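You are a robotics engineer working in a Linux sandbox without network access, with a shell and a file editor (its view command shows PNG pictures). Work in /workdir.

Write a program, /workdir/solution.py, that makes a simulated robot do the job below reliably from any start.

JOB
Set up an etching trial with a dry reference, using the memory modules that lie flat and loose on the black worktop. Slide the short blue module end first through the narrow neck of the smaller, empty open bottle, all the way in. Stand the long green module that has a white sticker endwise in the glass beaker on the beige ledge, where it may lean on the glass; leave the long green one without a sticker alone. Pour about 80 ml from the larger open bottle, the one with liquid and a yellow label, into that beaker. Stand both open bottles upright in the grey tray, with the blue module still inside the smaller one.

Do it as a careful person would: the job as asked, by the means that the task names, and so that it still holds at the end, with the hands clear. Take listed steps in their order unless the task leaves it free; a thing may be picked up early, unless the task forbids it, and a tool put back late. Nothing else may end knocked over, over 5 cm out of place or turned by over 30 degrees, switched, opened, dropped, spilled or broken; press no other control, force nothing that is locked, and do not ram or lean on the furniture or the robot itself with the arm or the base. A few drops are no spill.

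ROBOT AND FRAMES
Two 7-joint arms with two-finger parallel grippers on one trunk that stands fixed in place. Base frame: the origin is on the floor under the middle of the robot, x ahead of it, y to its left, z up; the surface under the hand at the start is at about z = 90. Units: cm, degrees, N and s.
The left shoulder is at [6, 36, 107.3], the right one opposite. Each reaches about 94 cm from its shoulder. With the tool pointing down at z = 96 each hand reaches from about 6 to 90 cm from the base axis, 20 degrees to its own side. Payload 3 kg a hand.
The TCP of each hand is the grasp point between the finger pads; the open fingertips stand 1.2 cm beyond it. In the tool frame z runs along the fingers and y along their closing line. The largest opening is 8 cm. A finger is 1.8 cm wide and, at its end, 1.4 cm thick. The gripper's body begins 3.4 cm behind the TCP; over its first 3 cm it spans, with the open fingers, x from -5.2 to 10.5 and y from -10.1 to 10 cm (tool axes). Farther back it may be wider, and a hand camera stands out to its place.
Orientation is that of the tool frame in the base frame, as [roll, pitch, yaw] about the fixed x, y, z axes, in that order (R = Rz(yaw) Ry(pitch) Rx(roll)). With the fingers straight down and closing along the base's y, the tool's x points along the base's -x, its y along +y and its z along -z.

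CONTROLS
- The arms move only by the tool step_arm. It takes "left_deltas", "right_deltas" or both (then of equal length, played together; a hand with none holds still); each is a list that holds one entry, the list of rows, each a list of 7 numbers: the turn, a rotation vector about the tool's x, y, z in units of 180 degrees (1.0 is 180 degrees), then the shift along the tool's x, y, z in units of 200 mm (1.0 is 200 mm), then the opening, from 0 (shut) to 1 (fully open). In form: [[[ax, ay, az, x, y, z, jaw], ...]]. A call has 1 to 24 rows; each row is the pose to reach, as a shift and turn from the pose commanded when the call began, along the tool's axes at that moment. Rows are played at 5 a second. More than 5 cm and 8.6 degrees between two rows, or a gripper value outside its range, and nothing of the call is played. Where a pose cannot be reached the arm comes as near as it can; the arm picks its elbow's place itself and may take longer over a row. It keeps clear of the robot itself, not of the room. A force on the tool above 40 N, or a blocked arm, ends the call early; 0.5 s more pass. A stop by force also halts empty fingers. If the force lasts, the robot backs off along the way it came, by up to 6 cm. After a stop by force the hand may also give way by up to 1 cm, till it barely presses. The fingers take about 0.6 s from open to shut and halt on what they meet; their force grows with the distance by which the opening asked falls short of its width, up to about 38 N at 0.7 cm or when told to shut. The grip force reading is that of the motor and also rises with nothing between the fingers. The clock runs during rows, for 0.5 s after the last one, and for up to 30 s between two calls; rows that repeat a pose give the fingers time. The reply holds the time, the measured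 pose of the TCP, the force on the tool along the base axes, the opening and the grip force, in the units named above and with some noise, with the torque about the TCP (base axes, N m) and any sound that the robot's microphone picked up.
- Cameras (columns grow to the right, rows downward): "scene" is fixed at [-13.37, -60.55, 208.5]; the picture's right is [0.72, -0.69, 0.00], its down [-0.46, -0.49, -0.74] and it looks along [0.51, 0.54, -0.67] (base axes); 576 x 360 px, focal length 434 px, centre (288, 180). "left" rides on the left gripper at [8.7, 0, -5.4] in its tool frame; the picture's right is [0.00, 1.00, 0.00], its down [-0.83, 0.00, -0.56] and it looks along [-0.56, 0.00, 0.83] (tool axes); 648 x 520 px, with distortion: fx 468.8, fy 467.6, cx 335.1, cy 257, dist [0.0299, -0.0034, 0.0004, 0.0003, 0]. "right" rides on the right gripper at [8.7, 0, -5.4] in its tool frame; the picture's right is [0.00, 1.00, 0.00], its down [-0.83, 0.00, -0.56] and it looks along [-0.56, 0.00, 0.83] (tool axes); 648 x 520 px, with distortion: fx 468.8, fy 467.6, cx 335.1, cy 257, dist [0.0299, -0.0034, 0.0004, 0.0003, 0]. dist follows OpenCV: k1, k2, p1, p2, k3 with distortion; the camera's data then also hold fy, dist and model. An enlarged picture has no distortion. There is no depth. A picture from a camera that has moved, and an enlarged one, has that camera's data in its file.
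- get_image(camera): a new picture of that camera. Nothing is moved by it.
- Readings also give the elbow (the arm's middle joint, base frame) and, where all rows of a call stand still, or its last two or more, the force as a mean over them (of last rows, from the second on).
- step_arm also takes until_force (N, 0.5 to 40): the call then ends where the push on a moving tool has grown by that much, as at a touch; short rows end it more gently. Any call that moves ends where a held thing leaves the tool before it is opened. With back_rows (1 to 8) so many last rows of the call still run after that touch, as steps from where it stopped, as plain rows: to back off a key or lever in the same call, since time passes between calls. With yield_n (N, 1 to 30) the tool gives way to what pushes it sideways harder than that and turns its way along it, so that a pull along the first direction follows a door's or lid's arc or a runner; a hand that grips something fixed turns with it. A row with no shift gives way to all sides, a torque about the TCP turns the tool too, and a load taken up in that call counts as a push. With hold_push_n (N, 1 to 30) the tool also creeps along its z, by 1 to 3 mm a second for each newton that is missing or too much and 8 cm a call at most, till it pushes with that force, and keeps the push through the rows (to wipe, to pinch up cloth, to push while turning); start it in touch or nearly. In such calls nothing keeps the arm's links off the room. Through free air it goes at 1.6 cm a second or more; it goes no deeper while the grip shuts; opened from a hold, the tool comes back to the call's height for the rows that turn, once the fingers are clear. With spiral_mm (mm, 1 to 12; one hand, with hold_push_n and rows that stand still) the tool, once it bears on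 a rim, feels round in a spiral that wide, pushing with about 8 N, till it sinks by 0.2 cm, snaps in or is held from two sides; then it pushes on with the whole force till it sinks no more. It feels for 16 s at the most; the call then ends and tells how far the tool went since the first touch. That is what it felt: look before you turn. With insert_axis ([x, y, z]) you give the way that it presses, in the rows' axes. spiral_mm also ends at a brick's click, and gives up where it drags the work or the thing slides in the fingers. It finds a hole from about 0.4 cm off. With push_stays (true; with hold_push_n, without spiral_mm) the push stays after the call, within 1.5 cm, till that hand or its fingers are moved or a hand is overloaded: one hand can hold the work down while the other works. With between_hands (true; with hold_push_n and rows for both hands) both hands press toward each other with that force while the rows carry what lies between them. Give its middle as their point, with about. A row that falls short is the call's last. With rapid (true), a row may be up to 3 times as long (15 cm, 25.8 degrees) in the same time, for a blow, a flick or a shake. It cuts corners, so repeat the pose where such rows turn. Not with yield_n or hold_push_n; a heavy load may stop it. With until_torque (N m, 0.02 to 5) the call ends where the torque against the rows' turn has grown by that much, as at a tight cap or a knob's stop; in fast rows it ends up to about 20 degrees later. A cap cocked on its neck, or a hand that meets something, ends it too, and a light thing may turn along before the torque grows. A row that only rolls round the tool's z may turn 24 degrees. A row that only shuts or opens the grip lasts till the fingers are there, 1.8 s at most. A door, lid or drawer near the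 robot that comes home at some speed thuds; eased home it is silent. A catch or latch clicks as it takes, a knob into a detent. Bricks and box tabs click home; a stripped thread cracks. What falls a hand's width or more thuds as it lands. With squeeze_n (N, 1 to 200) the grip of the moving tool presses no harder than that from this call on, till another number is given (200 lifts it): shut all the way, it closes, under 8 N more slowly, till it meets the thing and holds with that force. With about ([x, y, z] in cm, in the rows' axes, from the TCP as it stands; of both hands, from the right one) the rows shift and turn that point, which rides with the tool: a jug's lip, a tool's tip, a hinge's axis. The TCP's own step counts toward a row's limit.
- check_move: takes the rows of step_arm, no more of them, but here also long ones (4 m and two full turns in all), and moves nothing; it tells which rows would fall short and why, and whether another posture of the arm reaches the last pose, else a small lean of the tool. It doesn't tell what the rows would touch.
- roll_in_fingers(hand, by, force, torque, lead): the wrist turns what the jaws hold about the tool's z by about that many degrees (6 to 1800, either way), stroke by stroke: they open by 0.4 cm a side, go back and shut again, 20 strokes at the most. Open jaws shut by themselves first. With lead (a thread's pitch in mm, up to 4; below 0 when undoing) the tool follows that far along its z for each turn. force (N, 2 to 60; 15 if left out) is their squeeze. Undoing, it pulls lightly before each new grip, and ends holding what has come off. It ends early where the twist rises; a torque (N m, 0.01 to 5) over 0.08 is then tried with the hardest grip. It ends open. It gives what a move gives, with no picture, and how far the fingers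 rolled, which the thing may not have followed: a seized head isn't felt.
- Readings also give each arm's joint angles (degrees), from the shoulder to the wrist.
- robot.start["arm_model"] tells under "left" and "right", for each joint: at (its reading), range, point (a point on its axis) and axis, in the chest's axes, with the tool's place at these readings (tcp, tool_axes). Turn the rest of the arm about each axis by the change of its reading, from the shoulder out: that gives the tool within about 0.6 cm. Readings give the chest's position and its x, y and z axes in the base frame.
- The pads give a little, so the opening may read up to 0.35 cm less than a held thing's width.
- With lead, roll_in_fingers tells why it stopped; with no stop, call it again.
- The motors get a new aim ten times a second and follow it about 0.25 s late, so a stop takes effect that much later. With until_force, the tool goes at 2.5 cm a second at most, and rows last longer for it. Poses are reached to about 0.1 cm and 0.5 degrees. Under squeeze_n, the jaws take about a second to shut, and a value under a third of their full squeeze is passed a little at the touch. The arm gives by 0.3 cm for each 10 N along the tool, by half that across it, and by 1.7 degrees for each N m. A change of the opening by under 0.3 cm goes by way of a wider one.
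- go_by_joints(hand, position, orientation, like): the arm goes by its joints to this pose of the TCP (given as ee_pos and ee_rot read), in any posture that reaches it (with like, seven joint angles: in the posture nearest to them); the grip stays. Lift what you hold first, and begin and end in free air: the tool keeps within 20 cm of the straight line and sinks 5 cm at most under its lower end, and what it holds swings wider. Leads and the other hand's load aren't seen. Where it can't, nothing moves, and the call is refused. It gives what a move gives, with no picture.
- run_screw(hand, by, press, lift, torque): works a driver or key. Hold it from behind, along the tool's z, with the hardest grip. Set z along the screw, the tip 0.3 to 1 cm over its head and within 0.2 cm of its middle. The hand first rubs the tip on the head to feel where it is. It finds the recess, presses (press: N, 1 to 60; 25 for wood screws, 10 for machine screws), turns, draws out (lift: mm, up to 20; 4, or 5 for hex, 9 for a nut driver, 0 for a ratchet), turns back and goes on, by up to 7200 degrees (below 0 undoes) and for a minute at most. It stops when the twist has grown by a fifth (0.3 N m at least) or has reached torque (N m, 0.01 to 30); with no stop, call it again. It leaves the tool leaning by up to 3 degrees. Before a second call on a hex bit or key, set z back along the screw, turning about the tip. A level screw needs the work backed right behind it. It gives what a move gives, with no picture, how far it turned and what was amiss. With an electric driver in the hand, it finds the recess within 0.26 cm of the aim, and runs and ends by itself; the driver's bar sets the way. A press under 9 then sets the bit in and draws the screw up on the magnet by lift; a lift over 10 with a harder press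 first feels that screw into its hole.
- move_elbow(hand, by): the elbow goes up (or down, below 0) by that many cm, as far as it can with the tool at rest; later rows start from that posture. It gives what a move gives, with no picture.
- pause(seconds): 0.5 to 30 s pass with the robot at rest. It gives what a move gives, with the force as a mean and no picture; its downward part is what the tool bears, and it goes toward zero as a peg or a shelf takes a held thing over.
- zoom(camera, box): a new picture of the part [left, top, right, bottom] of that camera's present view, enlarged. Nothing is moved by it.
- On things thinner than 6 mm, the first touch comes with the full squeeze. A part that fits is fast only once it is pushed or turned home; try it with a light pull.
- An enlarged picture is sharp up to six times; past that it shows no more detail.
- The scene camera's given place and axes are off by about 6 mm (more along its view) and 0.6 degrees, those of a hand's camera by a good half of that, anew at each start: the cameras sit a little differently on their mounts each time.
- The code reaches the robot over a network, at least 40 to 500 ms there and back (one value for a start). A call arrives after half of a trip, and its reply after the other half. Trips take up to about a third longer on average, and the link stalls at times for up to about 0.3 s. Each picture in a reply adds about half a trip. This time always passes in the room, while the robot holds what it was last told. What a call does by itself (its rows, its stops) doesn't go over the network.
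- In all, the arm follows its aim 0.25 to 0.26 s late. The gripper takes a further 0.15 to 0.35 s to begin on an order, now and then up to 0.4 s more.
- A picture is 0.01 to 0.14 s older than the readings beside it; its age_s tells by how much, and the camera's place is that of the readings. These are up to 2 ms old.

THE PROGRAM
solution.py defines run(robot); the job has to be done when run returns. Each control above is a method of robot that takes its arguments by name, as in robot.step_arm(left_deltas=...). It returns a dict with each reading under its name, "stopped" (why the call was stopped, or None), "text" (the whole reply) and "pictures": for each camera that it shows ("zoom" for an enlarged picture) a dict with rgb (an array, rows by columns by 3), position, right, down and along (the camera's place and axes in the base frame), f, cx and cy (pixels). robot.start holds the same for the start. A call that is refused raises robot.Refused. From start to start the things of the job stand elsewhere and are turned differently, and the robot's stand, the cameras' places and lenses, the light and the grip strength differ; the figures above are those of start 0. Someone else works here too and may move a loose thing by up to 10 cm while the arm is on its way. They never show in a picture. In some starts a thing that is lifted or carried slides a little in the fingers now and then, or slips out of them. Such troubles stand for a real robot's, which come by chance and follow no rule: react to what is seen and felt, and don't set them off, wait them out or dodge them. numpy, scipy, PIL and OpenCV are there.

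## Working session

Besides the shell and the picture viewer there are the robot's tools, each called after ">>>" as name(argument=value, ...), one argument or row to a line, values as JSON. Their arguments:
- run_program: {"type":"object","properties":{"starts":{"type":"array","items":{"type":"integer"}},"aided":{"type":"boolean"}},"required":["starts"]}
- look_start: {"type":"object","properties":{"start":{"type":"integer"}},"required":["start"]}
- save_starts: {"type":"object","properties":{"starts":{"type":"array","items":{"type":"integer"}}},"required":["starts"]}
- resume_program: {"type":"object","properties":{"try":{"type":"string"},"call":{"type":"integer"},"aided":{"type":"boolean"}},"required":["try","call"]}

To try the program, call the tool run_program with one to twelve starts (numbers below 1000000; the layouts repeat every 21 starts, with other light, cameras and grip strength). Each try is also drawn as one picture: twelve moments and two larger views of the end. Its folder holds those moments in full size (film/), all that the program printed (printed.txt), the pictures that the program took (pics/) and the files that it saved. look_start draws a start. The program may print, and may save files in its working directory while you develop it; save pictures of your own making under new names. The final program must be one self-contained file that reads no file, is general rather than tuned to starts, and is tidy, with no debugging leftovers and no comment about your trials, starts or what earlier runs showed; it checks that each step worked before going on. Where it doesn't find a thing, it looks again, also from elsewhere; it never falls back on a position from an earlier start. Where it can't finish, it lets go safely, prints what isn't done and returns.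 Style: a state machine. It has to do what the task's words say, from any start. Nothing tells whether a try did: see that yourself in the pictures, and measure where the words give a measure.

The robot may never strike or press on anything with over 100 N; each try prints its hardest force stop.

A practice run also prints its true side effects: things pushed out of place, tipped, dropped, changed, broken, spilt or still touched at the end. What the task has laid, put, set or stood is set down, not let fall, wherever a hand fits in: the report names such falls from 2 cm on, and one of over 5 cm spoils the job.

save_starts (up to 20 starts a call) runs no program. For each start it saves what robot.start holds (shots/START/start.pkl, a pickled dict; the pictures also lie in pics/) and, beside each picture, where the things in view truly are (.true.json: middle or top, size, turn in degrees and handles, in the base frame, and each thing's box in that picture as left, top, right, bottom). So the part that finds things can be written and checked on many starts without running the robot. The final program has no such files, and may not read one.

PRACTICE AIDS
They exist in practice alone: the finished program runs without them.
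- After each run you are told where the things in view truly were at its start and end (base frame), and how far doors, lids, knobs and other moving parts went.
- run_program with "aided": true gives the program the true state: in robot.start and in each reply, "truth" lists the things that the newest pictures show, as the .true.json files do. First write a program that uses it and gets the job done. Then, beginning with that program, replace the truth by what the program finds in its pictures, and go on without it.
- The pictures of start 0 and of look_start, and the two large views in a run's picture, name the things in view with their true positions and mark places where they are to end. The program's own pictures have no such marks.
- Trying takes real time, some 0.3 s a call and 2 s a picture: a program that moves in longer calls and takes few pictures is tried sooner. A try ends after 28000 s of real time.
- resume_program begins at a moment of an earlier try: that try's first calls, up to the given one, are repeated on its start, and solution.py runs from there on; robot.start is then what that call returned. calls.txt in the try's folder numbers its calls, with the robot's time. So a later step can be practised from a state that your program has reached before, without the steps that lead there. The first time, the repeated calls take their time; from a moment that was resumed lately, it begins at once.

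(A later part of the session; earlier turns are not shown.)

```bash
cd /workdir; cat src/b_arm.py src/c_move.py
```

```text
# ---------------------------------------------------------------- arm model

JOINT_AXES = (2, 1, 2, 1, 2, 1, 2)
JOINT_OFFSETS = np.array([[0, 0, 0], [0, 0, 0], [0, 0, 0], [8.25, 0, 31.6], [-8.25, 0, 38.4],
                          [0, 0, 0], [-8.8, 0, 20.7]])
# Balls (x, y, z, radius) that enclose the right arm's links, in the frame of the joint before each.
LINK_BALLS = [
    [(0, -6, 0, 7), (0, 0, -10, 7), (0, 0, -20, 7)],
    [(0, 6, 0, 7), (0, 2, 7, 7), (0, 0, 16, 7)],
    [(0, 0, 23, 7), (5, 2, 29, 7), (8.25, 5, 31.6, 6.5)],
    [(0, -5, 0, 6.5), (-4, -1, 4, 7), (-8.25, 0, 9, 7)],
    [(0, 0, -22, 6.5), (0, 4, -17, 6), (0, 7.5, -12, 4.8), (0, 9, -6.5, 4.8), (0, 8, 0, 6), (0, 3.5, 0, 6)],
    [(0, 0, 0, 6), (-4.5, 0, -1, 5.8), (-8.8, 0, -3.5, 5.8), (-8.8, 0, 1.5, 5.4)],
]
HAND_BALLS = np.array(
    [(0, y, z, 2.3) for y in np.linspace(-8.2, 8.2, 8) for z in (-5.3, -8.4)]
    + [(0, y, -12, 2.6) for y in (-7.5, 7.5)]
    + [(0, 0, -14.5, 4.8), (-3.8, 0, -5.6, 2), (-3.8, 0, -7, 2), (5.5, 0, -8, 1.7), (9.25, 0, -6.4, 2.1)])
TOOL_LINK = 6
# The ranges used of the three shoulder joints: they keep the elbow off the trunk, and the arm
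# in the postures that go_by_joints takes as they are asked.
SHOULDER_RANGES = [(-130, 130), (-58, 99), (-105, 105)]
CAMERA_MOUNT = pose(np.column_stack([(0, 1, 0), (-0.8263, 0, -0.5633), (-0.5633, 0, 0.8263)]), (8.65, 0, -5.35))

Grip = namedtuple("Grip", "name pose")   # a held thing and its pose in the tool frame


def thing_balls(name):
    """Balls that enclose a bottle or a module, in its own frame."""
    if name in MODULES:
        length, width, _ = MODULES[name]
        return np.array([(x, y, 0, 1.0) for x in np.linspace(0.7 - length / 2, length / 2 - 0.7, 7)
                         for y in (0.8 - width / 2, width / 2 - 0.8)])
    glass = GLASS[name]
    foot = [(*heading(a)[:2] * (glass.radius - 1), 1.1, 1.1) for a in range(0, 360, 45)]
    body = [(0, 0, z, glass.radius) for z in np.linspace(glass.radius, glass.shoulder - 2, 3)]
    return np.array(foot + body + [(0, 0, glass.height - 1.5, glass.neck + 0.3)])


def tool_balls(opening, grip=None):
    """Balls that enclose the hand and what it holds, in the tool frame."""
    balls = [HAND_BALLS] + [(0, side * (opening / 2 + out), z, radius) for side in (1, -1)
                            for out, z, radius in ((0.7, 0.1, 1.2), (2.0, -2.2, 1.4))]
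    if grip:
        load = thing_balls(grip.name)
        balls.append(np.c_[apply(grip.pose, load[:, :3]), load[:, 3]])
    return np.vstack(balls)


class Chain:
    """Kinematics of one arm; the left one is the mirror image of the right one."""

    def __init__(self, start, side):
        model = start["arm_model"][side]
        self.limits = np.array(model["range"], float)
        self.limits[:3] = SHOULDER_RANGES
        self.shoulder = np.add(start["chest position"], model["point"][0])
        mirror = np.sign(model["axis"][0][2])
        self.signs = np.array([mirror, 1] * 3 + [mirror])
        self.ball_links = [link for link, balls in enumerate(LINK_BALLS) for _ in balls]
        self.link_balls = np.vstack(LINK_BALLS) * (1, mirror, 1, 1)

    def frames(self, postures):
        angles = np.radians(np.atleast_2d(postures) * self.signs)
        R, P = np.zeros((len(angles), 7, 3, 3)), np.zeros((len(angles), 7, 3))
        rotation, position = np.eye(3), self.shoulder
        for j, axis in enumerate(JOINT_AXES):
            position = position + rotation @ JOINT_OFFSETS[j]
            rotation = rotation @ axis_turns(axis, angles[:, j])
            R[:, j], P[:, j] = rotation, position
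        return R, P

    def tool(self, posture):
        R, P = self.frames(posture)
        return pose(R[0, TOOL_LINK], P[0, TOOL_LINK])

    def balls(self, postures, tool):
        """Centres of the balls in each posture, and their radii."""
        R, P = self.frames(postures)
        links = self.ball_links + [TOOL_LINK] * len(tool)
        local = np.vstack([self.link_balls, tool])
        return np.einsum("nkab,kb->nka", R[:, links], local[:, :3]) + P[:, links], local[:, 3]

    def slack(self, postures):
        """Degrees left to the nearest joint limit or to a stretched elbow."""
        to_limit = np.minimum(postures - self.limits[:, 0], self.limits[:, 1] - postures).min(-1)
        return np.minimum(to_limit, postures[..., 3] - 32)

    def postures(self, T):
        """Postures that reach a tool pose: closed form, for a sweep of the last joint."""
        upper, fore, wrist = JOINT_OFFSETS[[3, 4, 6]]
        a, b = np.linalg.norm(upper), np.linalg.norm(fore)
        q7 = np.radians(np.arange(*self.limits[6], 3.0)) * self.signs[6]
        R6 = T[:3, :3] @ axis_turns(2, -q7)
        reach = T[:3, 3] - R6 @ wrist - self.shoulder
        found = []
        with np.errstate(invalid="ignore"):
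            q4 = np.arccos(upper @ fore / (a * b)) + np.arccos(((reach ** 2).sum(1) - a * a - b * b) / (2 * a * b))
            in4, in6 = axis_turns(1, -q4) @ upper + fore, np.einsum("nab,na->nb", R6, reach)
            for flip in (1, -1):
                q6 = np.arctan2(-in6[:, 0], in6[:, 2]) + flip * np.arccos(in4[:, 2] / np.hypot(in6[:, 0], in6[:, 2]))
                in5 = np.einsum("nab,nb->na", axis_turns(1, q6), in6)
                q5 = np.arctan2(0, in4[:, 0]) - np.arctan2(in5[:, 1], in5[:, 0])
                M = R6 @ axis_turns(1, -q6) @ axis_turns(2, -q5) @ axis_turns(1, -q4)
                for s in (1, -1):
                    found.append(np.column_stack([np.arctan2(s * M[:, 1, 2], s * M[:, 0, 2]), s * np.arccos(M[:, 2, 2]),
                                                  np.arctan2(s * M[:, 2, 1], -s * M[:, 2, 0]), q4, q5, q6, q7]))
            middle = self.limits.mean(1)
            postures = wrap(np.degrees(np.vstack(found)) * self.signs - middle) + middle
            return postures[self.slack(postures) > 8]

    def track(self, posture, poses):
        """The postures that step_arm passes on its way through the poses; None if it would stall."""
        passed = [np.array(posture, float)]
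        for goal in densify([self.tool(posture)] + list(poses), 2.0, 5.0)[1:]:
            R, P = self.frames(passed[-1])
            joints = R[0, range(7), :, JOINT_AXES] * self.signs[:, None]
            jacobian = np.hstack([np.cross(joints, P[0, TOOL_LINK] - P[0]), joints]).T
            error = np.r_[goal[:3, 3] - P[0, TOOL_LINK], rotation_between(R[0, TOOL_LINK], goal)]
            q = passed[-1] + np.degrees(jacobian.T @ np.linalg.solve(jacobian @ jacobian.T + 1e-6 * np.eye(6), error))
            if np.abs(q - passed[-1]).max() > 20 or self.slack(q) < min(4, self.slack(passed[0]) - 1):
                return None
            passed.append(q)
        return np.array(passed)


# ---------------------------------------------------------------- room model

LEDGE_DEPTH = 31.5
FAR = 200.0
# The hood and its fixed equipment as (x from, x to, y from, y to, z from, z to), measured from
# the corner where the ledge's far edge meets the hood's right wall.
HOOD = np.array([
    (-LEDGE_DEPTH, FAR, -10, FAR, -FAR, TABLE - 1.2),    # ledge and worktop
    (-6.5, FAR, -FAR, 0, 0, FAR),                        # right wall
    (-12, 0, -12, 2, 0, 110),                            # plug and cord
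    (-6, FAR, -FAR, FAR, 164, FAR),                      # sash
    (19, FAR, 27, FAR, 0, 148),                          # pump, stand and flasks
    (15.5, 25, 34, 47, 95.5, 99.5),                      # middle of the pump's hose
    (17.8, 25, 27, 34, 95.5, 101),                       # its end
    (8.5, 25, 49.5, 62, 0, 99),                          # flow cell
    (4.5, 25, 59.5, 78, 0, 96.5),                        # board rack
    (15, 25, 48, 74, 0, 111),                            # capped bottles
])
MAST = np.array([(-40, -10, -12, 12, 0, 175)])
NEAREST_CORNER = np.array([50.0, -37.0])   # keep-out bound that holds until the hood has been seen
OVERHEAD = TABLE + 16                      # whatever is higher passes over every loose thing


def box_distance(points, low, high):
    """Distance of points from a box; below zero inside it."""
    outside = np.moveaxis(np.maximum(low - points, points - high), -1, 0)
    return np.sqrt(sum(np.maximum(part, 0) ** 2 for part in outside)) + np.minimum(reduce(np.maximum, outside), 0)


def thing_distance(name, local):
    """Distance of points, given in a thing's own frame, from that thing."""
    if name in GLASS:
        glass = GLASS[name]
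        profile = np.stack([np.hypot(local[..., 0], local[..., 1]), local[..., 2]], -1)
        return np.minimum(box_distance(profile, -FAR, (glass.radius, glass.shoulder)),
                          box_distance(profile, -FAR, (glass.neck, glass.height)))
    if name == "tray":
        half = TRAY * (0.5, 0.5, 1)
        hollow = half + (-0.5, -0.5, FAR)
        return np.maximum(box_distance(local, -half, half), -box_distance(local, -hollow, hollow))
    return box_distance(local, -MODULES[name] / 2, MODULES[name] / 2)


class Room:
    """Where things are, and how near a set of balls comes to them."""

    def __init__(self):
        self.corner = NEAREST_CORNER
        self.things = {}       # name: pose, of everything that has been seen and is not held
        self.poor_views = []   # where a camera was when it did not see what the present step needs

    def place(self, name):
        return self.things[name][:3, 3]

    def has_failed_from(self, eye, within):
        return any(np.linalg.norm(eye - place) < within for place in self.poor_views)

    def lies_flat(self, name):
        return name not in GLASS and name != "tray" and self.place(name)[2] < TABLE + 1.5

    def clearance(self, centres, radii, ignore=()):
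        boxes = np.vstack([HOOD + np.repeat([*self.corner, 0], 2), MAST])
        distance = box_distance(centres[..., None, :], boxes[:, ::2], boxes[:, 1::2]).min(-1)
        for name, T in self.things.items():
            if name not in ignore and not self.lies_flat(name):
                distance = np.minimum(distance, thing_distance(name, apply(inverse(T), centres)))
        return (distance - radii).min(-1)


# ---------------------------------------------------------------- moving an arm

SAFE_GAP = 0.8       # least clearance on a path that the tool follows exactly
ROOMY_GAP = 3.5      # clearance that is sought everywhere, and kept on the way between places
Option = namedtuple("Option", "cost poses note", defaults=(None,))
Plan = namedtuple("Plan", "cost option poses postures")


def overhead(T, balls, height=OVERHEAD):
    """The tool pose, raised till all of the tool and its load is above a height."""
    lowest = (apply(T, balls[:, :3])[:, 2] - balls[:, 3]).min()
    return shifted(T, UP * max(0, height - lowest))


def cheapest_first(options, work_out, least_extra):
    """Yield the plans for the options in about the order of their cost, working out no more than that takes."""
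    waiting, ready = sorted(options, key=lambda option: option.cost), []
    while waiting or ready:
        if ready and (not waiting or ready[0].cost < waiting[0].cost + least_extra):
            yield ready.pop(0)
        else:
            ready = sorted([*ready, *work_out(waiting.pop(0))], key=lambda plan: plan.cost)


class Arm:
    """One arm: its readings, what it holds, planning and moving."""

    def __init__(self, robot, side, room):
        self.robot, self.side, self.room = robot, side, room
        self.outwards = 1 if side == "left" else -1
        self.chain = Chain(robot.start, side)
        self.other = None
        self.asked_opening = FULL_OPENING
        self.grip = None
        self.origin = None                # where the held thing was taken from
        self.held_opening = 0.0           # and how wide the fingers stood on it then
        self.claimed = np.zeros((0, 7))   # postures it is about to pass, which the other arm keeps clear of
        self.lens = None                  # a picture of its camera, for the camera's data
        self.mount_error = np.eye(4)      # of that camera
        self.random = np.random.default_rng(0)
        self.read(robot.start)
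        self.home = self.posture

    def read(self, reply):
        self.T = pose(Rotation.from_euler("xyz", reply[f"{self.side}_ee_rot"], degrees=True).as_matrix(),
                      reply[f"{self.side}_ee_pos"])
        self.posture = np.array(reply[f"{self.side}_joint angles"])
        self.opening = reply[f"{self.side}_opening"]

    def call(self, control, **arguments):
        try:
            reply = getattr(self.robot, control)(**arguments)
        except self.robot.Refused as refusal:
            raise Trouble(f"{control} was refused: {refusal}") from refusal
        self.read(reply)
        self.other.read(reply)
        return reply

    # ---- planning

    def balls(self):
        return tool_balls(self.opening, self.grip)

    def occupied(self, ahead=True):
        """Centres and radii of the balls round this arm, where it is or, looking ahead, where it is about to be."""
        centres, radii = self.chain.balls(self.claimed if ahead and len(self.claimed) else self.posture, self.balls())
        return centres.reshape(-1, 3), np.tile(radii, len(centres))

    def clearance(self, postures, balls, ignore=(), ahead=True):
        centres, radii = self.chain.balls(postures, balls)
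        theirs, their_radii = self.other.occupied(ahead)
        near = box_distance(theirs, centres.min((0, 1)), centres.max((0, 1))) < 20
        to_other = (cdist(centres.reshape(-1, 3), theirs[near]) - their_radii[near]).min(1, initial=FAR)
        to_other = (to_other.reshape(-1, len(radii)) - radii).min(1) / 2 - 1
        tool = slice(len(self.chain.ball_links), None)
        to_own = (np.linalg.norm(centres[:, tool, None] - centres[:, None, :7], axis=-1)
                  - radii[tool, None] - radii[:7]).min((1, 2)) - 1
        return np.minimum(self.room.clearance(centres, radii, ignore), np.minimum(to_other, to_own))

    def discomfort(self, postures, balls, ignore, least=SAFE_GAP):
        """For each posture a cost of being near things or joint limits; infinite when nearer than the least gap."""
        clearance = self.clearance(postures, balls, ignore)
        cost = np.maximum(ROOMY_GAP - clearance, 0) + (np.maximum(30 - self.chain.slack(postures), 0) / 13) ** 3
        return np.where(clearance < least, np.inf, cost)

    def tool_fits(self, poses, balls, ignore=()):
        centres = np.array([apply(T, balls[:, :3]) for T in poses])
        return self.room.clearance(centres, balls[:, 3], ignore).min() >= SAFE_GAP

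    def trace(self, posture, poses, balls, ignore=()):
        """The cost of following the poses from a posture, and the postures passed."""
        passed = self.chain.track(posture, poses)
        if passed is None or self.chain.slack(passed[1:]).min() < 8:
            return np.inf, None
        least = min(SAFE_GAP, self.clearance(passed[:1], balls, ignore)[0] - 0.1)
        whirl = np.abs(np.diff(passed, axis=0)).max()   # large near a singular posture
        return self.discomfort(passed[1:], balls, ignore, least).max() + max(0, whirl - 8) / 2, passed

    def plans(self, options, balls, ignore=()):
        """Yield plans that come down from overhead and follow an option's poses."""

        def work_out(option):
            ends = self.chain.postures(option.poses[-1]) if self.tool_fits(option.poses, balls, ignore) else []
            if not len(ends):
                return
            poses = [overhead(option.poses[0], balls)] + option.poses
            change = np.abs(ends - self.posture)
            travel = (change.max(1) + change[:, [0, 2]].min(1) + np.abs(ends - self.home)[:, :3].max(1)) / 120
            costs = self.discomfort(ends, balls, ignore) + travel
            for _ in range(3):
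                best = costs.argmin()
                if np.isfinite(costs[best]):
                    cost, passed = self.trace(ends[best], poses[::-1], balls, ignore)
                    if np.isfinite(cost):
                        yield Plan(option.cost + cost + travel[best], option, poses, passed[::-1])
                    costs[np.abs(ends - ends[best]).max(1) < 30] = np.inf

        return cheapest_first(options, work_out, 1.2)

    def carry_plans(self, posture, options, grip):
        """Yield plans that take an open bottle upright to an option and through it: low, and round things rather than over them."""
        balls, start = tool_balls(2 * GLASS[grip.name].radius, grip), self.chain.tool(posture)
        foot = (start @ grip.pose)[2, 3] - TABLE
        detours = [(2.5, 0)] + [(5.5, swerve) for swerve in (0, 7, -7, 14, -14, 21, -21)] + [(12, 0), (16, 0)]

        def work_out(option):
            if not self.tool_fits(option.poses, balls) or not len(self.chain.postures(option.poses[-1])):
                return
            goal_foot = (option.poses[0] @ grip.pose)[2, 3] - TABLE
            for height, swerve in detours:
                A, B = shifted(start, UP * (height - foot)), shifted(option.poses[0], UP * max(0, height - goal_foot))
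                via = shifted(blend(A, B, 0.5), heading(bearing((B - A)[:3, 3]) + 90) * swerve)
                way = [A, via, B, option.poses[0]]
                over_floor = swerve and (via @ grip.pose)[0, 3] < self.room.corner[0] - LEDGE_DEPTH + 4
                if not over_floor and self.tool_fits(densify(way, 2, 10), balls):
                    way_cost, passed = self.trace(posture, way, balls)
                    cost, rest = self.trace(passed[-1], option.poses, balls) if np.isfinite(way_cost) else (np.inf, None)
                    if np.isfinite(cost):
                        yield Plan(option.cost + max(cost, way_cost) + height / 4 + abs(swerve) / 30,
                                   option, way, np.vstack([passed, rest]))
                        return

        return cheapest_first(options, work_out, 3.5)

    def route(self, goal, least_gap):
        """Postures that lead to the goal in straight, clear joint moves (two growing trees), or None."""
        balls = self.balls()
        ends = np.array([self.posture, goal])

        def margin(postures):
            centres, radii = self.chain.balls(postures, balls)
            height = (centres[..., 2] - radii)[:, len(self.chain.ball_links) - 4:].min(1) - OVERHEAD
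            return np.minimum(self.clearance(postures, balls, ahead=False), height + ROOMY_GAP + 1)

        def clear(a, b):
            way = np.linspace(a, b, int(np.abs(b - a).max() / 2) + 2)
            near_ends = (at_ends - 0.3 + np.abs(way[:, None] - ends).max(2) / 8).min(1)
            return (margin(way) >= np.minimum(least_gap, near_ends)).all()

        at_ends = margin(ends)
        trees = [[ends[0]]], [[ends[1]]]
        way = list(ends) if clear(*ends) else None
        for attempt in range(200):
            if way:
                break
            own, opposite = trees[attempt % 2], trees[1 - attempt % 2]
            aim = self.random.normal(ends[0] + self.random.random() * (ends[1] - ends[0]), min(8 + attempt / 2, 50))
            branch = min(own, key=lambda b: np.linalg.norm(b[-1] - aim))
            node = branch[-1] + (aim - branch[-1]) * min(1, 40 / np.abs(aim - branch[-1]).max())
            if self.chain.slack(node) > 8 and clear(branch[-1], node):
                own.append(branch + [node])
                rest = min(opposite, key=lambda b: np.linalg.norm(b[-1] - node))
                if clear(node, rest[-1]):
                    way = (own[-1] + rest[::-1])[::-1 if attempt % 2 else 1]
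        if not way:
            return None
        short = [0]
        while short[-1] < len(way) - 1:
            short.append(next(k for k in range(len(way) - 1, short[-1], -1)
                              if k == short[-1] + 1 or clear(way[short[-1]], way[k])))
        way = [way[k] for k in short]
        for share, k in product((0.6, 0.4, 0.25), range(1, len(way) - 1)):
            node = way[k] + share * ((way[k - 1] + way[k + 1]) / 2 - way[k])
            if clear(way[k - 1], node) and clear(node, way[k + 1]):
                way[k] = node
        return way[1:]

    # ---- moving

    def travel(self, route):
        """Play a route, in pieces so short and straight that the arm keeps to it. Tells whether it did."""
        route, start = list(route), self.posture
        while route:
            change = np.abs(route[0] - start)
            tips = self.chain.frames(np.linspace(start, route[0], 9))[1][:, TOOL_LINK]
            stray = np.linalg.norm(tips - np.linspace(tips[0], tips[-1], 9), axis=1).max()
            sag = min(tips[0, 2], tips[-1, 2]) - tips[:, 2].min()
            if stray < 10 and sag < 3 and (change < (50, 50, 50, 60, 60, 60, 100)).all() and self.go_to(route[0]):
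                start = route.pop(0)
                if np.abs(np.diff(self.chain.frames([self.posture, start])[1], axis=0)).max() > 5:
                    print("  POSTURE", self.posture.round(), start.round())
                    return False
            elif change.max() > 8:
                route.insert(0, (start + route[0]) / 2)
            else:
                return False
        return True

    def go_to(self, posture):
        """One move by the joints. Tells whether the robot took it on."""
        T = self.chain.tool(posture)
        try:
            reply = self.call("go_by_joints", hand=self.side, position=T[:3, 3].tolist(), like=posture.tolist(),
                              orientation=Rotation.from_matrix(T[:3, :3]).as_euler("xyz", degrees=True).tolist())
        except Trouble:
            return False
        self.check(reply)
        return True

    def start_on(self, plan):
        """Travel to where a plan begins. Tells whether that was possible."""
        for _ in range(3):
            route = self.route(plan.postures[0], ROOMY_GAP) or self.route(plan.postures[0], ROOMY_GAP / 2)
            if not route:
                break
            if self.travel(route):
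                self.claim(plan)
                return True
        return False

    def go(self, options):
        """Travel to overhead of the best option that can be carried out; None if there is none."""
        self.rise()
        return next((plan.option for plan in islice(self.plans(options, self.balls()), 10)
                     if self.start_on(plan)), None)

    def claim(self, plan):
        self.claimed = np.vstack([plan.postures[:-1:3], plan.postures[-1]])

    def rise(self):
        """Go straight up, out from among the loose things; with a bottle only out of the tray."""
        self.claimed = self.claimed[:0]
        above = overhead(self.T, self.balls(), TABLE + 5.5 if self.grip and self.grip.name in GLASS else OVERHEAD)
        if gap(self.T, above)[0] > 1:
            self.follow([above])

    def park(self):
        """Get out of the other arm's way, if there is a way."""
        places = [self.chain.shoulder + heading(self.outwards * a) * 42 + UP * 20 for a in (50, 35, 65)]
        if min(np.linalg.norm(self.T[:3, 3] - place) for place in places) > 3:
            self.go([Option(rank, [pose(axes(-UP, heading(a)), place)])
                     for rank, place in enumerate(places) for a in range(0, 360, 45)])
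        self.claimed = self.claimed[:0]

    def check(self, reply):
        if reply["stopped"]:
            raise Trouble(f"the {self.side} arm stopped: {reply['stopped']}")
        self.check_grip()

    def play(self, poses, **extras):
        """One step_arm call with a row for each pose."""
        rows = []
        for T in poses:
            step = inverse(self.T) @ T
            turn = Rotation.from_matrix(step[:3, :3]).as_rotvec() / np.pi
            rows.append([*turn.tolist(), *(step[:3, 3] / 20).tolist(), self.asked_opening / FULL_OPENING])
        return self.call("step_arm", **{f"{self.side}_deltas": [rows]}, **extras)

    def follow(self, poses, speed=12.0, turn_rate=24.0, **extras):
        """Move the tool through the poses, easing in and out. The speeds are means, a second."""
        fine = 8
        path = densify([self.T] + list(poses), speed / 5 / fine, turn_rate / 5 / fine)
        for part in np.array_split(np.arange(1, len(path)), int(np.ceil(len(path) / (24 * fine)))):
            count = min(24, int(np.ceil(len(part) / fine)) + 1)
            share = (1 - np.cos(np.pi * np.arange(1, count + 1) / count)) / 2
            self.check(self.play([path[part[0] - 1 + round(s * len(part))] for s in share], **extras))
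        if gap(self.T, poses[-1])[0] > 1:
            raise Trouble(f"the {self.side} arm fell short")

    def feel(self, way, force, step=0.1):
        """Move along a vector until the push has grown by the force. Tells whether it has."""
        path = densify([self.T, shifted(self.T, way)], step, 1)[1:]
        for k in range(0, len(path), 24):
            if self.play(path[k:k + 24], until_force=force)["stopped"]:
                self.check_grip()
                return True
        return False

    def set_opening(self, opening):
        self.asked_opening = opening
        self.play([self.T] * 3)

    def has_lost_grip(self):
        return self.grip is not None and self.opening < self.held_opening - 0.7

    def check_grip(self):
        if self.has_lost_grip():
            raise Trouble(f"the {self.grip.name} has slipped out of the fingers")

    def take(self, name, width):
        """Shut the fingers on a thing of that width."""
        self.set_opening(0)
        if abs(self.opening - (width - 0.15)) > 0.35:
            found = self.opening
            self.set_opening(min(FULL_OPENING, found + 1.5))
            raise Trouble(f"the fingers shut to {found:.1f} cm on the {name}")
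        self.origin, self.held_opening = self.room.things.pop(name), self.opening
        self.grip = Grip(name, inverse(self.T) @ self.origin)

    def release(self, opening):
        self.room.things[self.grip.name], self.grip = self.T @ self.grip.pose, None
        self.set_opening(opening)

    def weigh(self, seconds):
        weight = -self.call("pause", seconds=seconds)[f"{self.side}_mean force"][2]
        self.check_grip()
        return weight
```

```bash
cd /workdir; cat src/d_eye.py
```

```text
# ---------------------------------------------------------------- pictures

class View:
    """One picture of a hand camera, with the camera's true pose and what the robot itself hides."""

    def __init__(self, picture, camera, hiding=(), arm=None):
        self.rgb, self.arm = picture["rgb"], arm
        self.camera, self.position = camera, camera[:3, 3]
        self.focal = np.array([picture["f"], picture.get("fy", picture["f"])])
        self.centre = np.array([picture["cx"], picture["cy"]]) - 0.5
        self.distortion = picture.get("dist", np.zeros(5))
        self.blurred = {}
        self.free_depth = np.full(self.rgb.shape[:2], FAR, np.float32)
        for *centre, radius in sorted(hiding, key=lambda ball: -self.depth(ball[:3])):
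            depth = self.depth(centre)
            if depth > max(radius, 0.7 * np.linalg.norm(centre - self.position)):
                cv2.circle(self.free_depth, self.project(centre).astype(int).tolist(),
                           int(radius * self.focal[0] / depth), float(depth), -1)

    def depth(self, points):
        return (points - self.position) @ self.camera[:3, 2]

    def project(self, points):
        local = (points - self.position) @ self.camera[:3, :3]
        x, y = np.moveaxis(np.clip(local[..., :2] / np.maximum(local[..., 2:], 0.1), -1, 1), -1, 0)
        k1, k2, p1, p2, k3 = self.distortion
        r = x * x + y * y
        gain = 1 + r * (k1 + r * (k2 + r * k3))
        bent = x * gain + 2 * p1 * x * y + p2 * (r + 2 * x * x), y * gain + p1 * (r + 2 * y * y) + 2 * p2 * x * y
        return np.stack(bent, -1) * self.focal + self.centre

    def pixel_size(self, point):
        return np.linalg.norm(point - self.position) / self.focal[0]

    def levels(self, points, blur=0.6):
        """Log colour at a two-dimensional array of points; NaN where they are not seen."""
        blur = max(0.6, round(blur * 2) / 2)
        if blur not in self.blurred:
            self.blurred[blur] = np.log(cv2.GaussianBlur(self.rgb.astype(np.float32), (0, 0), blur) + 14)
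        pixels = self.project(points).astype(np.float32)
        levels = cv2.remap(self.blurred[blur], pixels, None, cv2.INTER_LINEAR, borderMode=cv2.BORDER_REPLICATE)
        levels[cv2.remap(self.free_depth, pixels, None, cv2.INTER_NEAREST) < np.abs(self.depth(points))] = np.nan
        return levels


def hiding_balls(arm):
    """The other arm with its load, and the arm's own fingers: what stands in its camera's way."""
    centres, radii = arm.other.chain.balls(arm.other.posture, arm.other.balls())
    fingers = [(x, side * (arm.opening / 2 + 0.7 + max(0, -z)), z)
               for x in (-0.4, 0.3) for side in (1, -1) for z in (0.6, 0, -0.8, -1.6)]
    return np.vstack([np.c_[centres[0], radii * 0.9], np.c_[apply(arm.T, fingers), np.full(len(fingers), 0.75)]])


def take_view(arm, point=None, radius=None):
    """A new picture of an arm's camera: all it sees or, enlarged, what lies within a radius of a point."""
    if point is None:
        picture = arm.robot.get_image(camera=arm.side)["pictures"][arm.side]
    else:
        whole = View(arm.lens, arm.T @ CAMERA_MOUNT @ arm.mount_error)
        size = np.array(whole.rgb.shape[1::-1])
        half = size * np.clip(radius / whole.pixel_size(point) / size[1], 1 / 12, 1 / 2)
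        middle = np.clip(whole.project(point), half, size - half)
        box = np.r_[middle - half, middle + half].round().astype(int).tolist()
        picture = arm.robot.zoom(camera=arm.side, box=box)["pictures"]["zoom"]
    turn = Rotation.from_matrix(np.column_stack([picture[axis] for axis in ("right", "down", "along")]))
    return View(picture, pose(turn.as_matrix(), picture["position"]) @ arm.mount_error, hiding_balls(arm), arm)


# ---------------------------------------------------------------- what things look like

RISE, STEP, DARK_LINE = range(3)   # brighter along the normal; a change either way; darker than both sides


class Pattern:
    """Points on a thing's edges, each with a tangent, a normal and a kind of edge."""

    def __init__(self, parts, width, contrast):
        rows = np.vstack(parts)
        self.points, self.tangents, self.normals = rows[:, 0:3], rows[:, 3:6], rows[:, 6:9]
        self.kinds = rows[:, 9].astype(int)
        self.width = width          # how far to either side of an edge its two colours are compared
        self.contrast = contrast    # the log contrast that counts as a clear edge


def line(start, end, normal, kind, spacing):
    count = max(1, round(np.linalg.norm(np.subtract(end, start)) / spacing))
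    points = np.linspace(start, end, 2 * count + 1)[1::2]
    return np.c_[points, np.tile([*unit(np.subtract(end, start)), *normal, kind], (count, 1))]


def rectangle(xs, ys, z, kind, spacing, outwards=1, corner=0.0):
    sides = [line((x, ys[0] + corner, z), (x, ys[1] - corner, z), (sign * outwards, 0, 0), kind, spacing)
             for x, sign in zip(xs, (-1, 1))]
    sides += [line((xs[0] + corner, y, z), (xs[1] - corner, y, z), (0, sign * outwards, 0), kind, spacing)
              for y, sign in zip(ys, (-1, 1))]
    return np.vstack(sides)


def ring(radius, z, count, kind=DARK_LINE):
    return np.array([[*(heading(a) * radius + UP * z), *heading(a + 90), *heading(a), kind]
                     for a in np.arange(count) * 360 / count])


def wall_rings(heights, radii):
    """The outside of a glass as a stack of rings."""
    return np.array([ring(np.interp(z, heights, radii), z, 60) for z in np.linspace(heights[0], heights[-1], 36)])


def inside(points, xs, ys):
    """How far points of a plane lie inside a rectangle."""
    return -box_distance(points[..., :2], np.array([xs[0], ys[0]]), np.array([xs[1], ys[1]]))


# Each module's dark chips and white stickers, as ranges of x and y. Its back has the chips alone.
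Face = namedtuple("Face", "chips stickers")
FACES = {
    "blue": Face([((x - 0.53, x + 0.53), ys) for x in (-2.46, -0.9, 0.81, 2.45) for ys in ((-1.13, -0.41), (0.05, 0.78))],
                 [((-1.17, 1.46), (-0.61, 1.02))]),
    "green": Face([((x - 0.51, x + 0.51), (-1.3, 0.88)) for x in (-5.5, -4.1, -2.7, -1.3, -0.05, 1.2, 2.6, 4.02, 5.44)],
                  [((2.84, 5.58), (-1.02, 0.6)), ((-5.91, -5.31), (-1.1, 0.7))]),
    "plain": Face([((side * x - 0.5, side * x + 0.5), (-0.62, 0.52)) for x in (1.44, 2.81, 4.17, 5.55) for side in (1, -1)],
                  []),
}


def face_of(name, side):
    """A module's front (1) or back (-1)."""
    return FACES[name] if side > 0 else FACES[name]._replace(stickers=[])


def module_pattern(name, side):
    """The board's outline, its chips where no sticker covers them, and the stickers."""
    (length, width, thickness), (chips, stickers) = MODULES[name], face_of(name, side)
    edges = np.vstack([rectangle(*chip, side * thickness / 2, RISE, 0.8) for chip in chips])
    for sticker in stickers:
        edges = edges[inside(edges, *sticker) < -0.12]
    labels = [rectangle(*sticker, thickness / 2, RISE, 0.35, -1, 0.1) for sticker in stickers]
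    outline = rectangle((-length / 2, length / 2), (-width / 2, width / 2), side * 0.04, STEP, 0.6)
    return Pattern([outline, edges, *labels], 0.07, 0.35)


def module_shades(name, side, points):
    """The log brightness of a module's side at points of its plane, above that of its chips."""
    shades = np.where(points[..., 1] > MODULES[name][1] / 2 - 0.35, 0.9, 0.55)
    for areas, shade in zip(face_of(name, side), (0, 1.1)):
        for area in areas:
            shades[inside(points, *area) > 0] = shade
    return shades


def tray_pattern():
    """Both borders of the rim, at the two ends: the middle of a long side tells nothing of where along it lies."""
    x, y = TRAY[:2] / 2
    rows = np.vstack([rectangle((inset - x, x - inset), (inset - y, y - inset), TRAY[2], kind, 1.0, corner=1)
                      for inset, kind in ((0, STEP), (0.48, RISE))])
    return Pattern([rows[np.abs(rows[:, 0]) > 4.5]], 0.14, 0.2)


def finger_pattern():
    """The borders between the open white fingers and their black pads, in the camera's frame."""
    parts = []
    for side in (1, -1):
        tip, heel, back, end = np.array([(0.9, 4.925, 0.98), (0.9, 4.952, -0.62),
                                         (0.7, 4.795, -0.62), (-0.5, 4.795, -0.62)]) * (1, side, 1)
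        parts += [line(tip, heel, (0, side, 0), RISE, 0.1), line(back, end, (0, side, 0), RISE, 0.15),
                  line(tip - (0, side * 0.6, 0), tip + (0, side * 0.4, 0), (0, 0, 1), STEP, 0.2)]
    rows = np.vstack(parts)
    to_camera = inverse(CAMERA_MOUNT)
    rows[:, :3] = apply(to_camera, rows[:, :3])
    rows[:, 3:9] = (rows[:, 3:9].reshape(-1, 3) @ to_camera[:3, :3].T).reshape(-1, 6)
    return Pattern([rows], 0.04, 0.4)


PATTERNS = {
    "tray": tray_pattern(),
    "beaker": Pattern([ring(3.38, 9.5, 64)], 0.25, 0.25),
    "etchant": Pattern([ring(1.9, 13.7, 48)], 0.22, 0.25),
    "sample": Pattern([ring(1.9, 9.35, 48)], 0.22, 0.25),
    **{name: module_pattern(name, 1) for name in MODULES},
}
NECK = Pattern([ring(radius, 9.35, 72, STEP) for radius in (1.77, 2.02)], 0.05, 0.25)   # the small bottle's, from close by
BACKS = {name: module_pattern(name, -1) for name in MODULES}
WALLS = {
    "beaker": wall_rings((0.3, 9.5), (3.45, 3.45)),
    "etchant": wall_rings((0.6, 8.0, 8.8, 9.7, 10.6, 10.95, 11.2, 11.35, 13.7),
                          (3.55, 3.55, 3.4, 2.9, 2.1, 2.3, 2.3, 2.02, 2.02)),
    "sample": wall_rings((0.5, 4.9, 5.4, 5.9, 6.3, 6.6, 6.85, 7.0, 9.35),
                         (2.8, 2.8, 2.68, 2.35, 2.05, 2.3, 2.3, 2.02, 2.02)),
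}


def pattern_seen(name, T, view):
    """The pattern of that side of a thing which is turned to the camera."""
    return BACKS[name] if name in MODULES and apply(inverse(T), view.position)[2] < 0 else PATTERNS[name]


# ---------------------------------------------------------------- matching

Match = namedtuple("Match", "score pose")
FAINT = 0.25   # a change of log brightness, over a cm, that is too weak to tell of an edge


def mean_in_view(values):
    """The mean over the points that are seen; it is lowered if less than half of them are."""
    return np.nansum(values) / max(np.isfinite(values).sum(), len(values) / 2)


def edge_contrast(behind, middle, ahead, kind):
    """How strongly the three colours across an edge show that kind of edge."""
    if kind == DARK_LINE:
        contrast = np.minimum(ahead, behind) - middle
    else:
        contrast = ahead - behind if kind == RISE else np.abs(ahead - behind)
    return np.maximum(np.maximum(contrast[..., 0], contrast[..., 1]), contrast[..., 2])


def snap_edges(pattern, T, view, reach):
    """For each edge point the direction across it as the camera sees it, the way to the best edge, and its clearness."""
    across = np.cross(pattern.points - apply(inverse(T), view.position), pattern.tangents)
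    across /= np.linalg.norm(across, axis=1, keepdims=True) * np.copysign(1, (across * pattern.normals).sum(1))[:, None]
    points, ways = apply(T, pattern.points)[:, None], (across @ T[:3, :3].T)[:, None]
    pixel = view.pixel_size(points.mean((0, 1)))
    width = max(pattern.width, pixel * (2.2 if DARK_LINE in pattern.kinds else 1.2))
    offsets = np.linspace(-reach, reach, 21)
    behind, middle, ahead = (view.levels(points + (offsets + side)[:, None] * ways, 0.3 * width / pixel)
                             for side in (-width, 0, width))
    contrast = np.choose(pattern.kinds[:, None], [edge_contrast(behind, middle, ahead, kind) for kind in range(3)])
    best = (np.nan_to_num(contrast) * np.exp(-0.5 * (offsets / reach) ** 2)).argmax(1)
    clearness = np.clip(contrast[np.arange(len(best)), best] / pattern.contrast, 0, 1)
    return across, offsets[best], clearness * (np.abs(offsets[best]) < reach)


def fit(pattern, start, view, spread, reaches):
    """Move a pattern onto the edges in a picture, in passes that each look so far for them.

    spread: how far the pose may be off along and about each of its own axes.
    """
    scale = np.array(spread) * np.repeat([1, np.pi / 180], 3)
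    pixel = view.pixel_size(apply(start, pattern.points).mean(0))
    change, T = np.zeros(6), start
    for reach in reaches:
        across, offsets, clearness = snap_edges(pattern, T, view, reach)
        noise, step = max(pixel, reach / 4), np.zeros(6)
        rows, misses = np.c_[across, np.cross(pattern.points, across)] * scale / noise, offsets / noise
        for _ in range(4):
            trusted = rows.T * np.nan_to_num(clearness) / (1 + (misses - rows @ step) ** 2)
            step = np.linalg.solve(trusted @ rows + np.eye(6), trusted @ misses - change)
        change = change + step
        T = start @ pose(Rotation.from_rotvec((change * scale)[3:]).as_matrix(), (change * scale)[:3])
    return Match(mean_in_view(snap_edges(pattern, T, view, max(0.08, pixel))[2]), T)


def runs_along(view, points, tangents):
    """How well the edges in a picture run along a line, given by points and tangents: 1 if all do, 0 by chance."""
    rays = points - view.position
    across = np.cross(rays, tangents)
    ways = [way / np.linalg.norm(way, axis=1, keepdims=True) for way in (across, np.cross(across, rays))]
    pixel = view.pixel_size(points.mean(0))
    cell = max(0.05, 0.7 * pixel)
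    patches = points[:, None] + np.einsum("pw,wnk->npk", list(product(range(-2, 3), repeat=2)), ways) * cell
    levels = view.levels(patches, 0.5 * cell / pixel).mean(2).reshape(-1, 5, 5)
    crosswise, lengthwise = ((np.diff(levels, axis=axis) ** 2).mean((1, 2)) / cell ** 2 for axis in (1, 2))
    return mean_in_view((crosswise - lengthwise) / (crosswise + lengthwise + FAINT ** 2))


def outline_score(name, view, T):
    """How well the outline of a standing glass shows."""
    eye, wall = view.position - T[:3, 3], WALLS[name]
    radii, heights = wall[:, 0, 0], wall[:, 0, 2]
    rays = wall[..., None, :3] - eye
    crossings = eye[:2] + rays[..., :2] * ((heights - eye[2]) / (rays[..., 2] + 1e-6))[..., None]
    outline = wall[(np.linalg.norm(crossings, axis=-1) > radii - 0.015).all(-1)]
    return runs_along(view, outline[:, :3] + T[:3, 3], outline[:, 3:6])


def best_of(matches):
    return max(matches, key=lambda match: match.score, default=Match(0, None))


def plane_grid(low, high, cell, z):
    xs, ys = np.meshgrid(np.arange(low[0], high[0], cell), np.arange(low[1], high[1], cell), indexing="ij")
    return np.dstack([xs, ys, np.full(xs.shape, z)])


def peaks(scores, yaws, places, least):
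    """Matches at the highest points of a stack of score maps, one map for each yaw."""
    best = scores.max(0)
    tops = np.argwhere((best == ndimage.maximum_filter(best, 5)) & (best > least))
    matches = [Match(best[i, j], pose(spin(UP, yaws[scores[:, i, j].argmax()]), places[i, j])) for i, j in tops]
    return sorted(matches, key=lambda match: -match.score)


def sweep_edges(pattern, view, low, high, cell, yaws=(0,)):
    """Try a standing thing's rim at every place between two corners, and at every yaw.

    What counts is whether edges run along the rim, however faint. The way they run is held
    as a complex number of twice the angle, so that it is the same for either order of colours.
    """
    margin = int(np.linalg.norm(pattern.points[:, :2], axis=1).max() / cell) + 2
    places = plane_grid(low - margin * cell, high + margin * cell, cell / 2, TABLE)
    rim = view.levels(places + UP * pattern.points[0, 2], cell / 4 / view.pixel_size(places.mean((0, 1))))
    dx, dy = np.nan_to_num(np.gradient(rim.mean(2), cell / 2))
    real, imaginary, power = (cv2.GaussianBlur(part, (0, 0), 1.1)[::2, ::2]
                              for part in (dx * dx - dy * dy, 2 * dx * dy, dx * dx + dy * dy + FAINT ** 2))
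    scores = []
    for yaw in yaws:
        kernel = np.zeros((2 * margin + 1,) * 2, np.complex64)
        i, j, _ = np.round(pattern.points @ spin(UP, yaw).T / cell).astype(int).T + margin
        np.add.at(kernel, (i, j), np.exp(2j * np.radians(bearing(pattern.normals.T) + yaw)) / len(i))
        scores.append(cv2.matchTemplate(real / power, kernel.real.copy(), cv2.TM_CCORR)
                      + cv2.matchTemplate(imaginary / power, kernel.imag.copy(), cv2.TM_CCORR))
    return peaks(np.array(scores), yaws, places[::2, ::2][margin:-margin, margin:-margin], 0.25)


def sweep_face(name, side, view, low, high):
    """Correlate a flat module's side with the picture at every place between two corners, and at every yaw."""
    cell, margin, yaws = 0.18, 39, range(0, 360, 5)
    upper = np.eye(4) if side > 0 else TURNED_OVER
    length, width, thickness = MODULES[name]
    places = plane_grid(low - margin * cell, high + margin * cell, cell, TABLE + thickness / 2 + 0.1)
    levels = view.levels(places + UP * thickness / 2, 0.5 * cell / view.pixel_size(places.mean((0, 1)))).max(2)
    levels = np.nan_to_num(levels - 4.5)
    offsets = plane_grid((-margin * cell,) * 2, ((margin + 0.5) * cell,) * 2, cell, 0)
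    scores = []
    for yaw in yaws:
        local = offsets @ spin(UP, yaw) @ upper[:3, :3]
        mask = inside(local, (-length / 2, length / 2), (-width / 2, width / 2)) > 0.05
        template = np.zeros(mask.shape)
        shades = module_shades(name, side, local[mask])
        template[mask] = (shades - shades.mean()) / shades.std()
        mean, square, likeness = (cv2.matchTemplate(image, (kernel / mask.sum()).astype(np.float32), cv2.TM_CCORR)
                                  for image, kernel in ((levels, mask), (levels ** 2, mask), (levels, template)))
        scores.append(likeness / np.sqrt(square - mean ** 2 + 0.01))
    return [Match(score, T @ upper) for score, T in peaks(np.array(scores), yaws, places[margin:-margin, margin:-margin], 0.3)]


def sweep(name, side, view, low, high):
    if name in MODULES:
        return sweep_face(name, side, view, low, high)
    return sweep_edges(PATTERNS[name], view, low, high, 0.16, range(0, 180, 4) if name == "tray" else [0])


# ---------------------------------------------------------------- finding things

# The score that a match needs where the thing was last seen, and anywhere else.
SURE_AGAIN = {"tray": 0.5, "beaker": 0.42, "etchant": 0.45, "sample": 0.42, "blue": 0.75, "green": 0.8, "plain": 0.75}
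SURE_ANEW = {"tray": 0.72, "beaker": 0.52, "etchant": 0.55, "sample": 0.52, "blue": 0.85, "green": 0.9, "plain": 0.85}
LIQUID_WHITENESS = 0.15
FARTHEST_MOVE = 11.0   # of a thing between two looks


def calibrate(arm):
    """Work out from the open fingers how the camera really sits on the hand."""
    picture = arm.robot.get_image(camera=arm.side)["pictures"][arm.side]
    view = View(picture, np.eye(4))
    match = best_of(fit(finger_pattern(), pose(position=(0, 0, z)), view, (0.3, 0.3, 0.5, 0.35, 0.35, 0.35),
                        (0.7, 0.4, 0.2, 0.1, 0.06)) for z in (-1, -0.5, 0, 0.5, 1))
    if match.score > 0.6:
        arm.lens, arm.mount_error = picture, inverse(match.pose)


def find_corner(views):
    """Where the bright ledge ends at the black worktop, and that at the white wall; None if not seen."""
    cell, low = 0.25, np.array([35.0, -85.0])
    ground = np.array([view.levels(plane_grid(low, (115, 45), cell, TABLE), 1.5)[..., 0] for view in views])

    def darkening(levels, least_length):
        drop = np.clip((levels[:, :-8] - levels[:, 8:]) / 0.7, -1, 1)
        clear = np.nansum(drop, (0, 2)) / np.maximum(np.isfinite(drop).sum((0, 2)), least_length / cell)
        near = np.arange(len(clear))[max(0, clear.argmax() - 9):clear.argmax() + 10]
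        return near[clear[near] >= 0.93 * clear.max()].mean() + 4 if clear.max() > 0.5 else None

    i = darkening(ground, 30)
    j = i and darkening(ground[:, int(i) + 8:int(i) + 72, :240].transpose(0, 2, 1), 8)
    return j and low + np.array([i, j]) * cell


def middle(name, T):
    """The middle of the face or rim by which a thing is found."""
    return apply(T, PATTERNS[name].points).mean(0)


def close_view(arm, name, T, margin=3.0):
    return take_view(arm, middle(name, T), np.linalg.norm(PATTERNS[name].points[:, :2], axis=1).max() + margin)


def settle(name, view, guess):
    """Fit a thing that stands or lies near a guessed pose."""
    spread = (1, 1, 0.15, 1, 1, 5) if name in MODULES else (1, 1, 0.04, 0, 0, 5 * (name == "tray"))
    return fit(pattern_seen(name, guess, view), guess, view, spread, (0.3, 0.2, 0.15, 0.1))


def rim_score(name, view, T):
    return runs_along(view, apply(T, PATTERNS[name].points), PATTERNS[name].tangents @ T[:3, :3].T)


def refine(name, view, guess):
    """Fit a thing near a guessed pose, and judge the fit by all that should show of it."""
    score, T = settle(name, view, guess)
    if name in GLASS:
        score = outline_score(name, view, T)
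    return Match(score if name in MODULES else (score + rim_score(name, view, T)) / 2, T)


def is_other_glass(name, view, room, T):
    """Whether what looks like a rim lies in line with other glassware, which is full of such rings."""
    ray = np.linspace(view.position, 2 * middle(name, T) - view.position, 200)
    return name in GLASS and any(thing_distance(other, apply(inverse(place), ray[ray[:, 2] > TABLE])).min() < -0.5
                                 for other, place in room.things.items() if other in GLASS and other != name)


def match_near(name, view, room, known, reach=FARTHEST_MOVE):
    """The best fit of a thing that stands or lies within the reach of a known pose."""
    found = [shifted(T, UP * (known - T)[2, 3])
             for _, T in sweep(name, known[2, 2], view, known[:2, 3] - reach, known[:2, 3] + reach)]
    near = [T for T in found if gap(known, T)[0] < 2][:3]
    far = [T for T in found[:6] if gap(known, T)[0] >= 2 and not is_other_glass(name, view, room, T)][:3]
    score, T = best_of(refine(name, view, T) for T in [known] + near + far)
    if name == "tray" and T[:3, 0] @ known[:3, 0] < 0:   # its two ends look alike
        T = T @ pose(spin(UP, 180))
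    return Match(score, T)


def find_near(name, view, room):
    """The pose of a thing that has been seen before, or None."""
    known = room.things[name]
    score, T = match_near(name, view, room, known)
    print("  near %s %.2f" % (name, score), (T - known)[:3, 3])
    return T if score > (SURE_AGAIN if gap(known, T)[0] < 1 else SURE_ANEW)[name] else None


def find_neck(name, view, room):
    """The pose of the small bottle close under the hand, where only its neck is in view; or None."""
    place = room.place(name)
    across = np.cross(UP, heading(bearing(place - view.position))) * (GLASS[name].neck + 0.03)
    sides = np.array([side * across + UP * z for side in (1, -1) for z in np.arange(7.6, 9.2, 0.1)])
    score, T = best_of(Match((likeness + runs_along(view, sides + T[:3, 3], UP)) / 2, T)
                       for likeness, T in sweep_edges(NECK, view, place[:2] - 1.5, place[:2] + 1.5, 0.05)[:1])
    print("  near neck %.2f" % score, T is not None and (T - room.things[name])[:3, 3])
    return fit(NECK, T, view, (0.2, 0.2, 0.02, 0, 0, 0), (0.08, 0.06)).pose if score > 0.48 else None


def find(name, views, room):
    """The pose of a thing anywhere in the pictures, or None. Each new find is checked in an enlarged picture."""
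    known = room.things.get(name)
    if known is not None:
        score, T = best_of(match_near(name, view, room, known) for view in views)
        print("  still %s %.2f %.2f" % (name, score, T is not None and gap(known, T)[0]))
        if score > SURE_ANEW[name] and gap(known, T)[0] < 0.7 and gap(known, T)[1] < 4:
            return known
    low, high = room.corner + (-LEDGE_DEPTH, 0), room.corner + (22, 100)
    sides = (1, -1) if name in MODULES and known is not None else (1,)   # a module that has fallen may lie face down
    found = [(refine(name, view, T), view) for view, side in product(views, sides)
             for _, T in sweep(name, side, view, low, high)[:12] if not is_other_glass(name, view, room, T)]
    for (likeness, guess), view in sorted(found, key=lambda entry: -entry[0].score)[:3]:
        if likeness > 0.7 * SURE_ANEW[name]:
            score, T = match_near(name, close_view(view.arm, name, guess), room, guess, 2)
            print("  find %s %.2f %.2f" % (name, likeness, score), guess[:2, 3])
            if score > SURE_ANEW[name] and (name not in BOTTLES or
                                            (whiteness(view, T[:3, 3]) > LIQUID_WHITENESS) == (name == "etchant")):
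                return T
    return None


def whiteness(view, place):
    """How much whiter than its surroundings the inside of a bottle looks, as it does with the liquid in it."""
    around = np.array([heading(a) for a in range(0, 360, 10)])
    inner, outer = (np.nanmedian(view.levels(place + radii[:, None, None] * around + UP * z)[..., 2])
                    for radii, z in ((np.array([0.5, 1.2, 2.0]), 6), (np.array([6.0, 7.5, 9.0]), 3)))
    return inner - outer


def follow_module(name, view, expected, pivots, slides):
    """The pose of a module that may have swung about one of some points and slid along its length; None if not seen."""
    spread, reaches = (0.5, 0.2, 0.5, 2, 5, 3), (0.4, 0.25, 0.15, 0.1, 0.07)
    match = fit(pattern_seen(name, expected, view), expected, view, spread, reaches)
    if match.score < 0.9:
        starts = [expected @ pose(position=pivot) @ pose(spin((0, 1, 0), swing), (slide, 0, 0)) @ pose(position=-pivot)
                  for pivot, swing, slide in product(apply(inverse(expected), pivots), range(-30, 31, 6), slides)]
        match = best_of(fit(pattern_seen(name, start, view), start, view, spread, reaches) for start in starts)
    print("  module %.2f" % match.score, (inverse(expected) @ match.pose)[:3, 3], np.degrees(rotation_between(np.eye(4), inverse(expected) @ match.pose)))
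    return match.pose if match.score > 0.55 else None


def find_in_hand(arm, view):
    """The grip on a module as the hand's camera shows it."""
    arm.check_grip()
    T = follow_module(arm.grip.name, view, arm.T @ arm.grip.pose, [arm.T[:3, 3]], np.arange(-1.5, 1.6, 0.5))
    if T is None:
        raise Trouble(f"the {arm.grip.name} module is not seen in the fingers")
    return Grip(arm.grip.name, inverse(arm.T) @ T)
```

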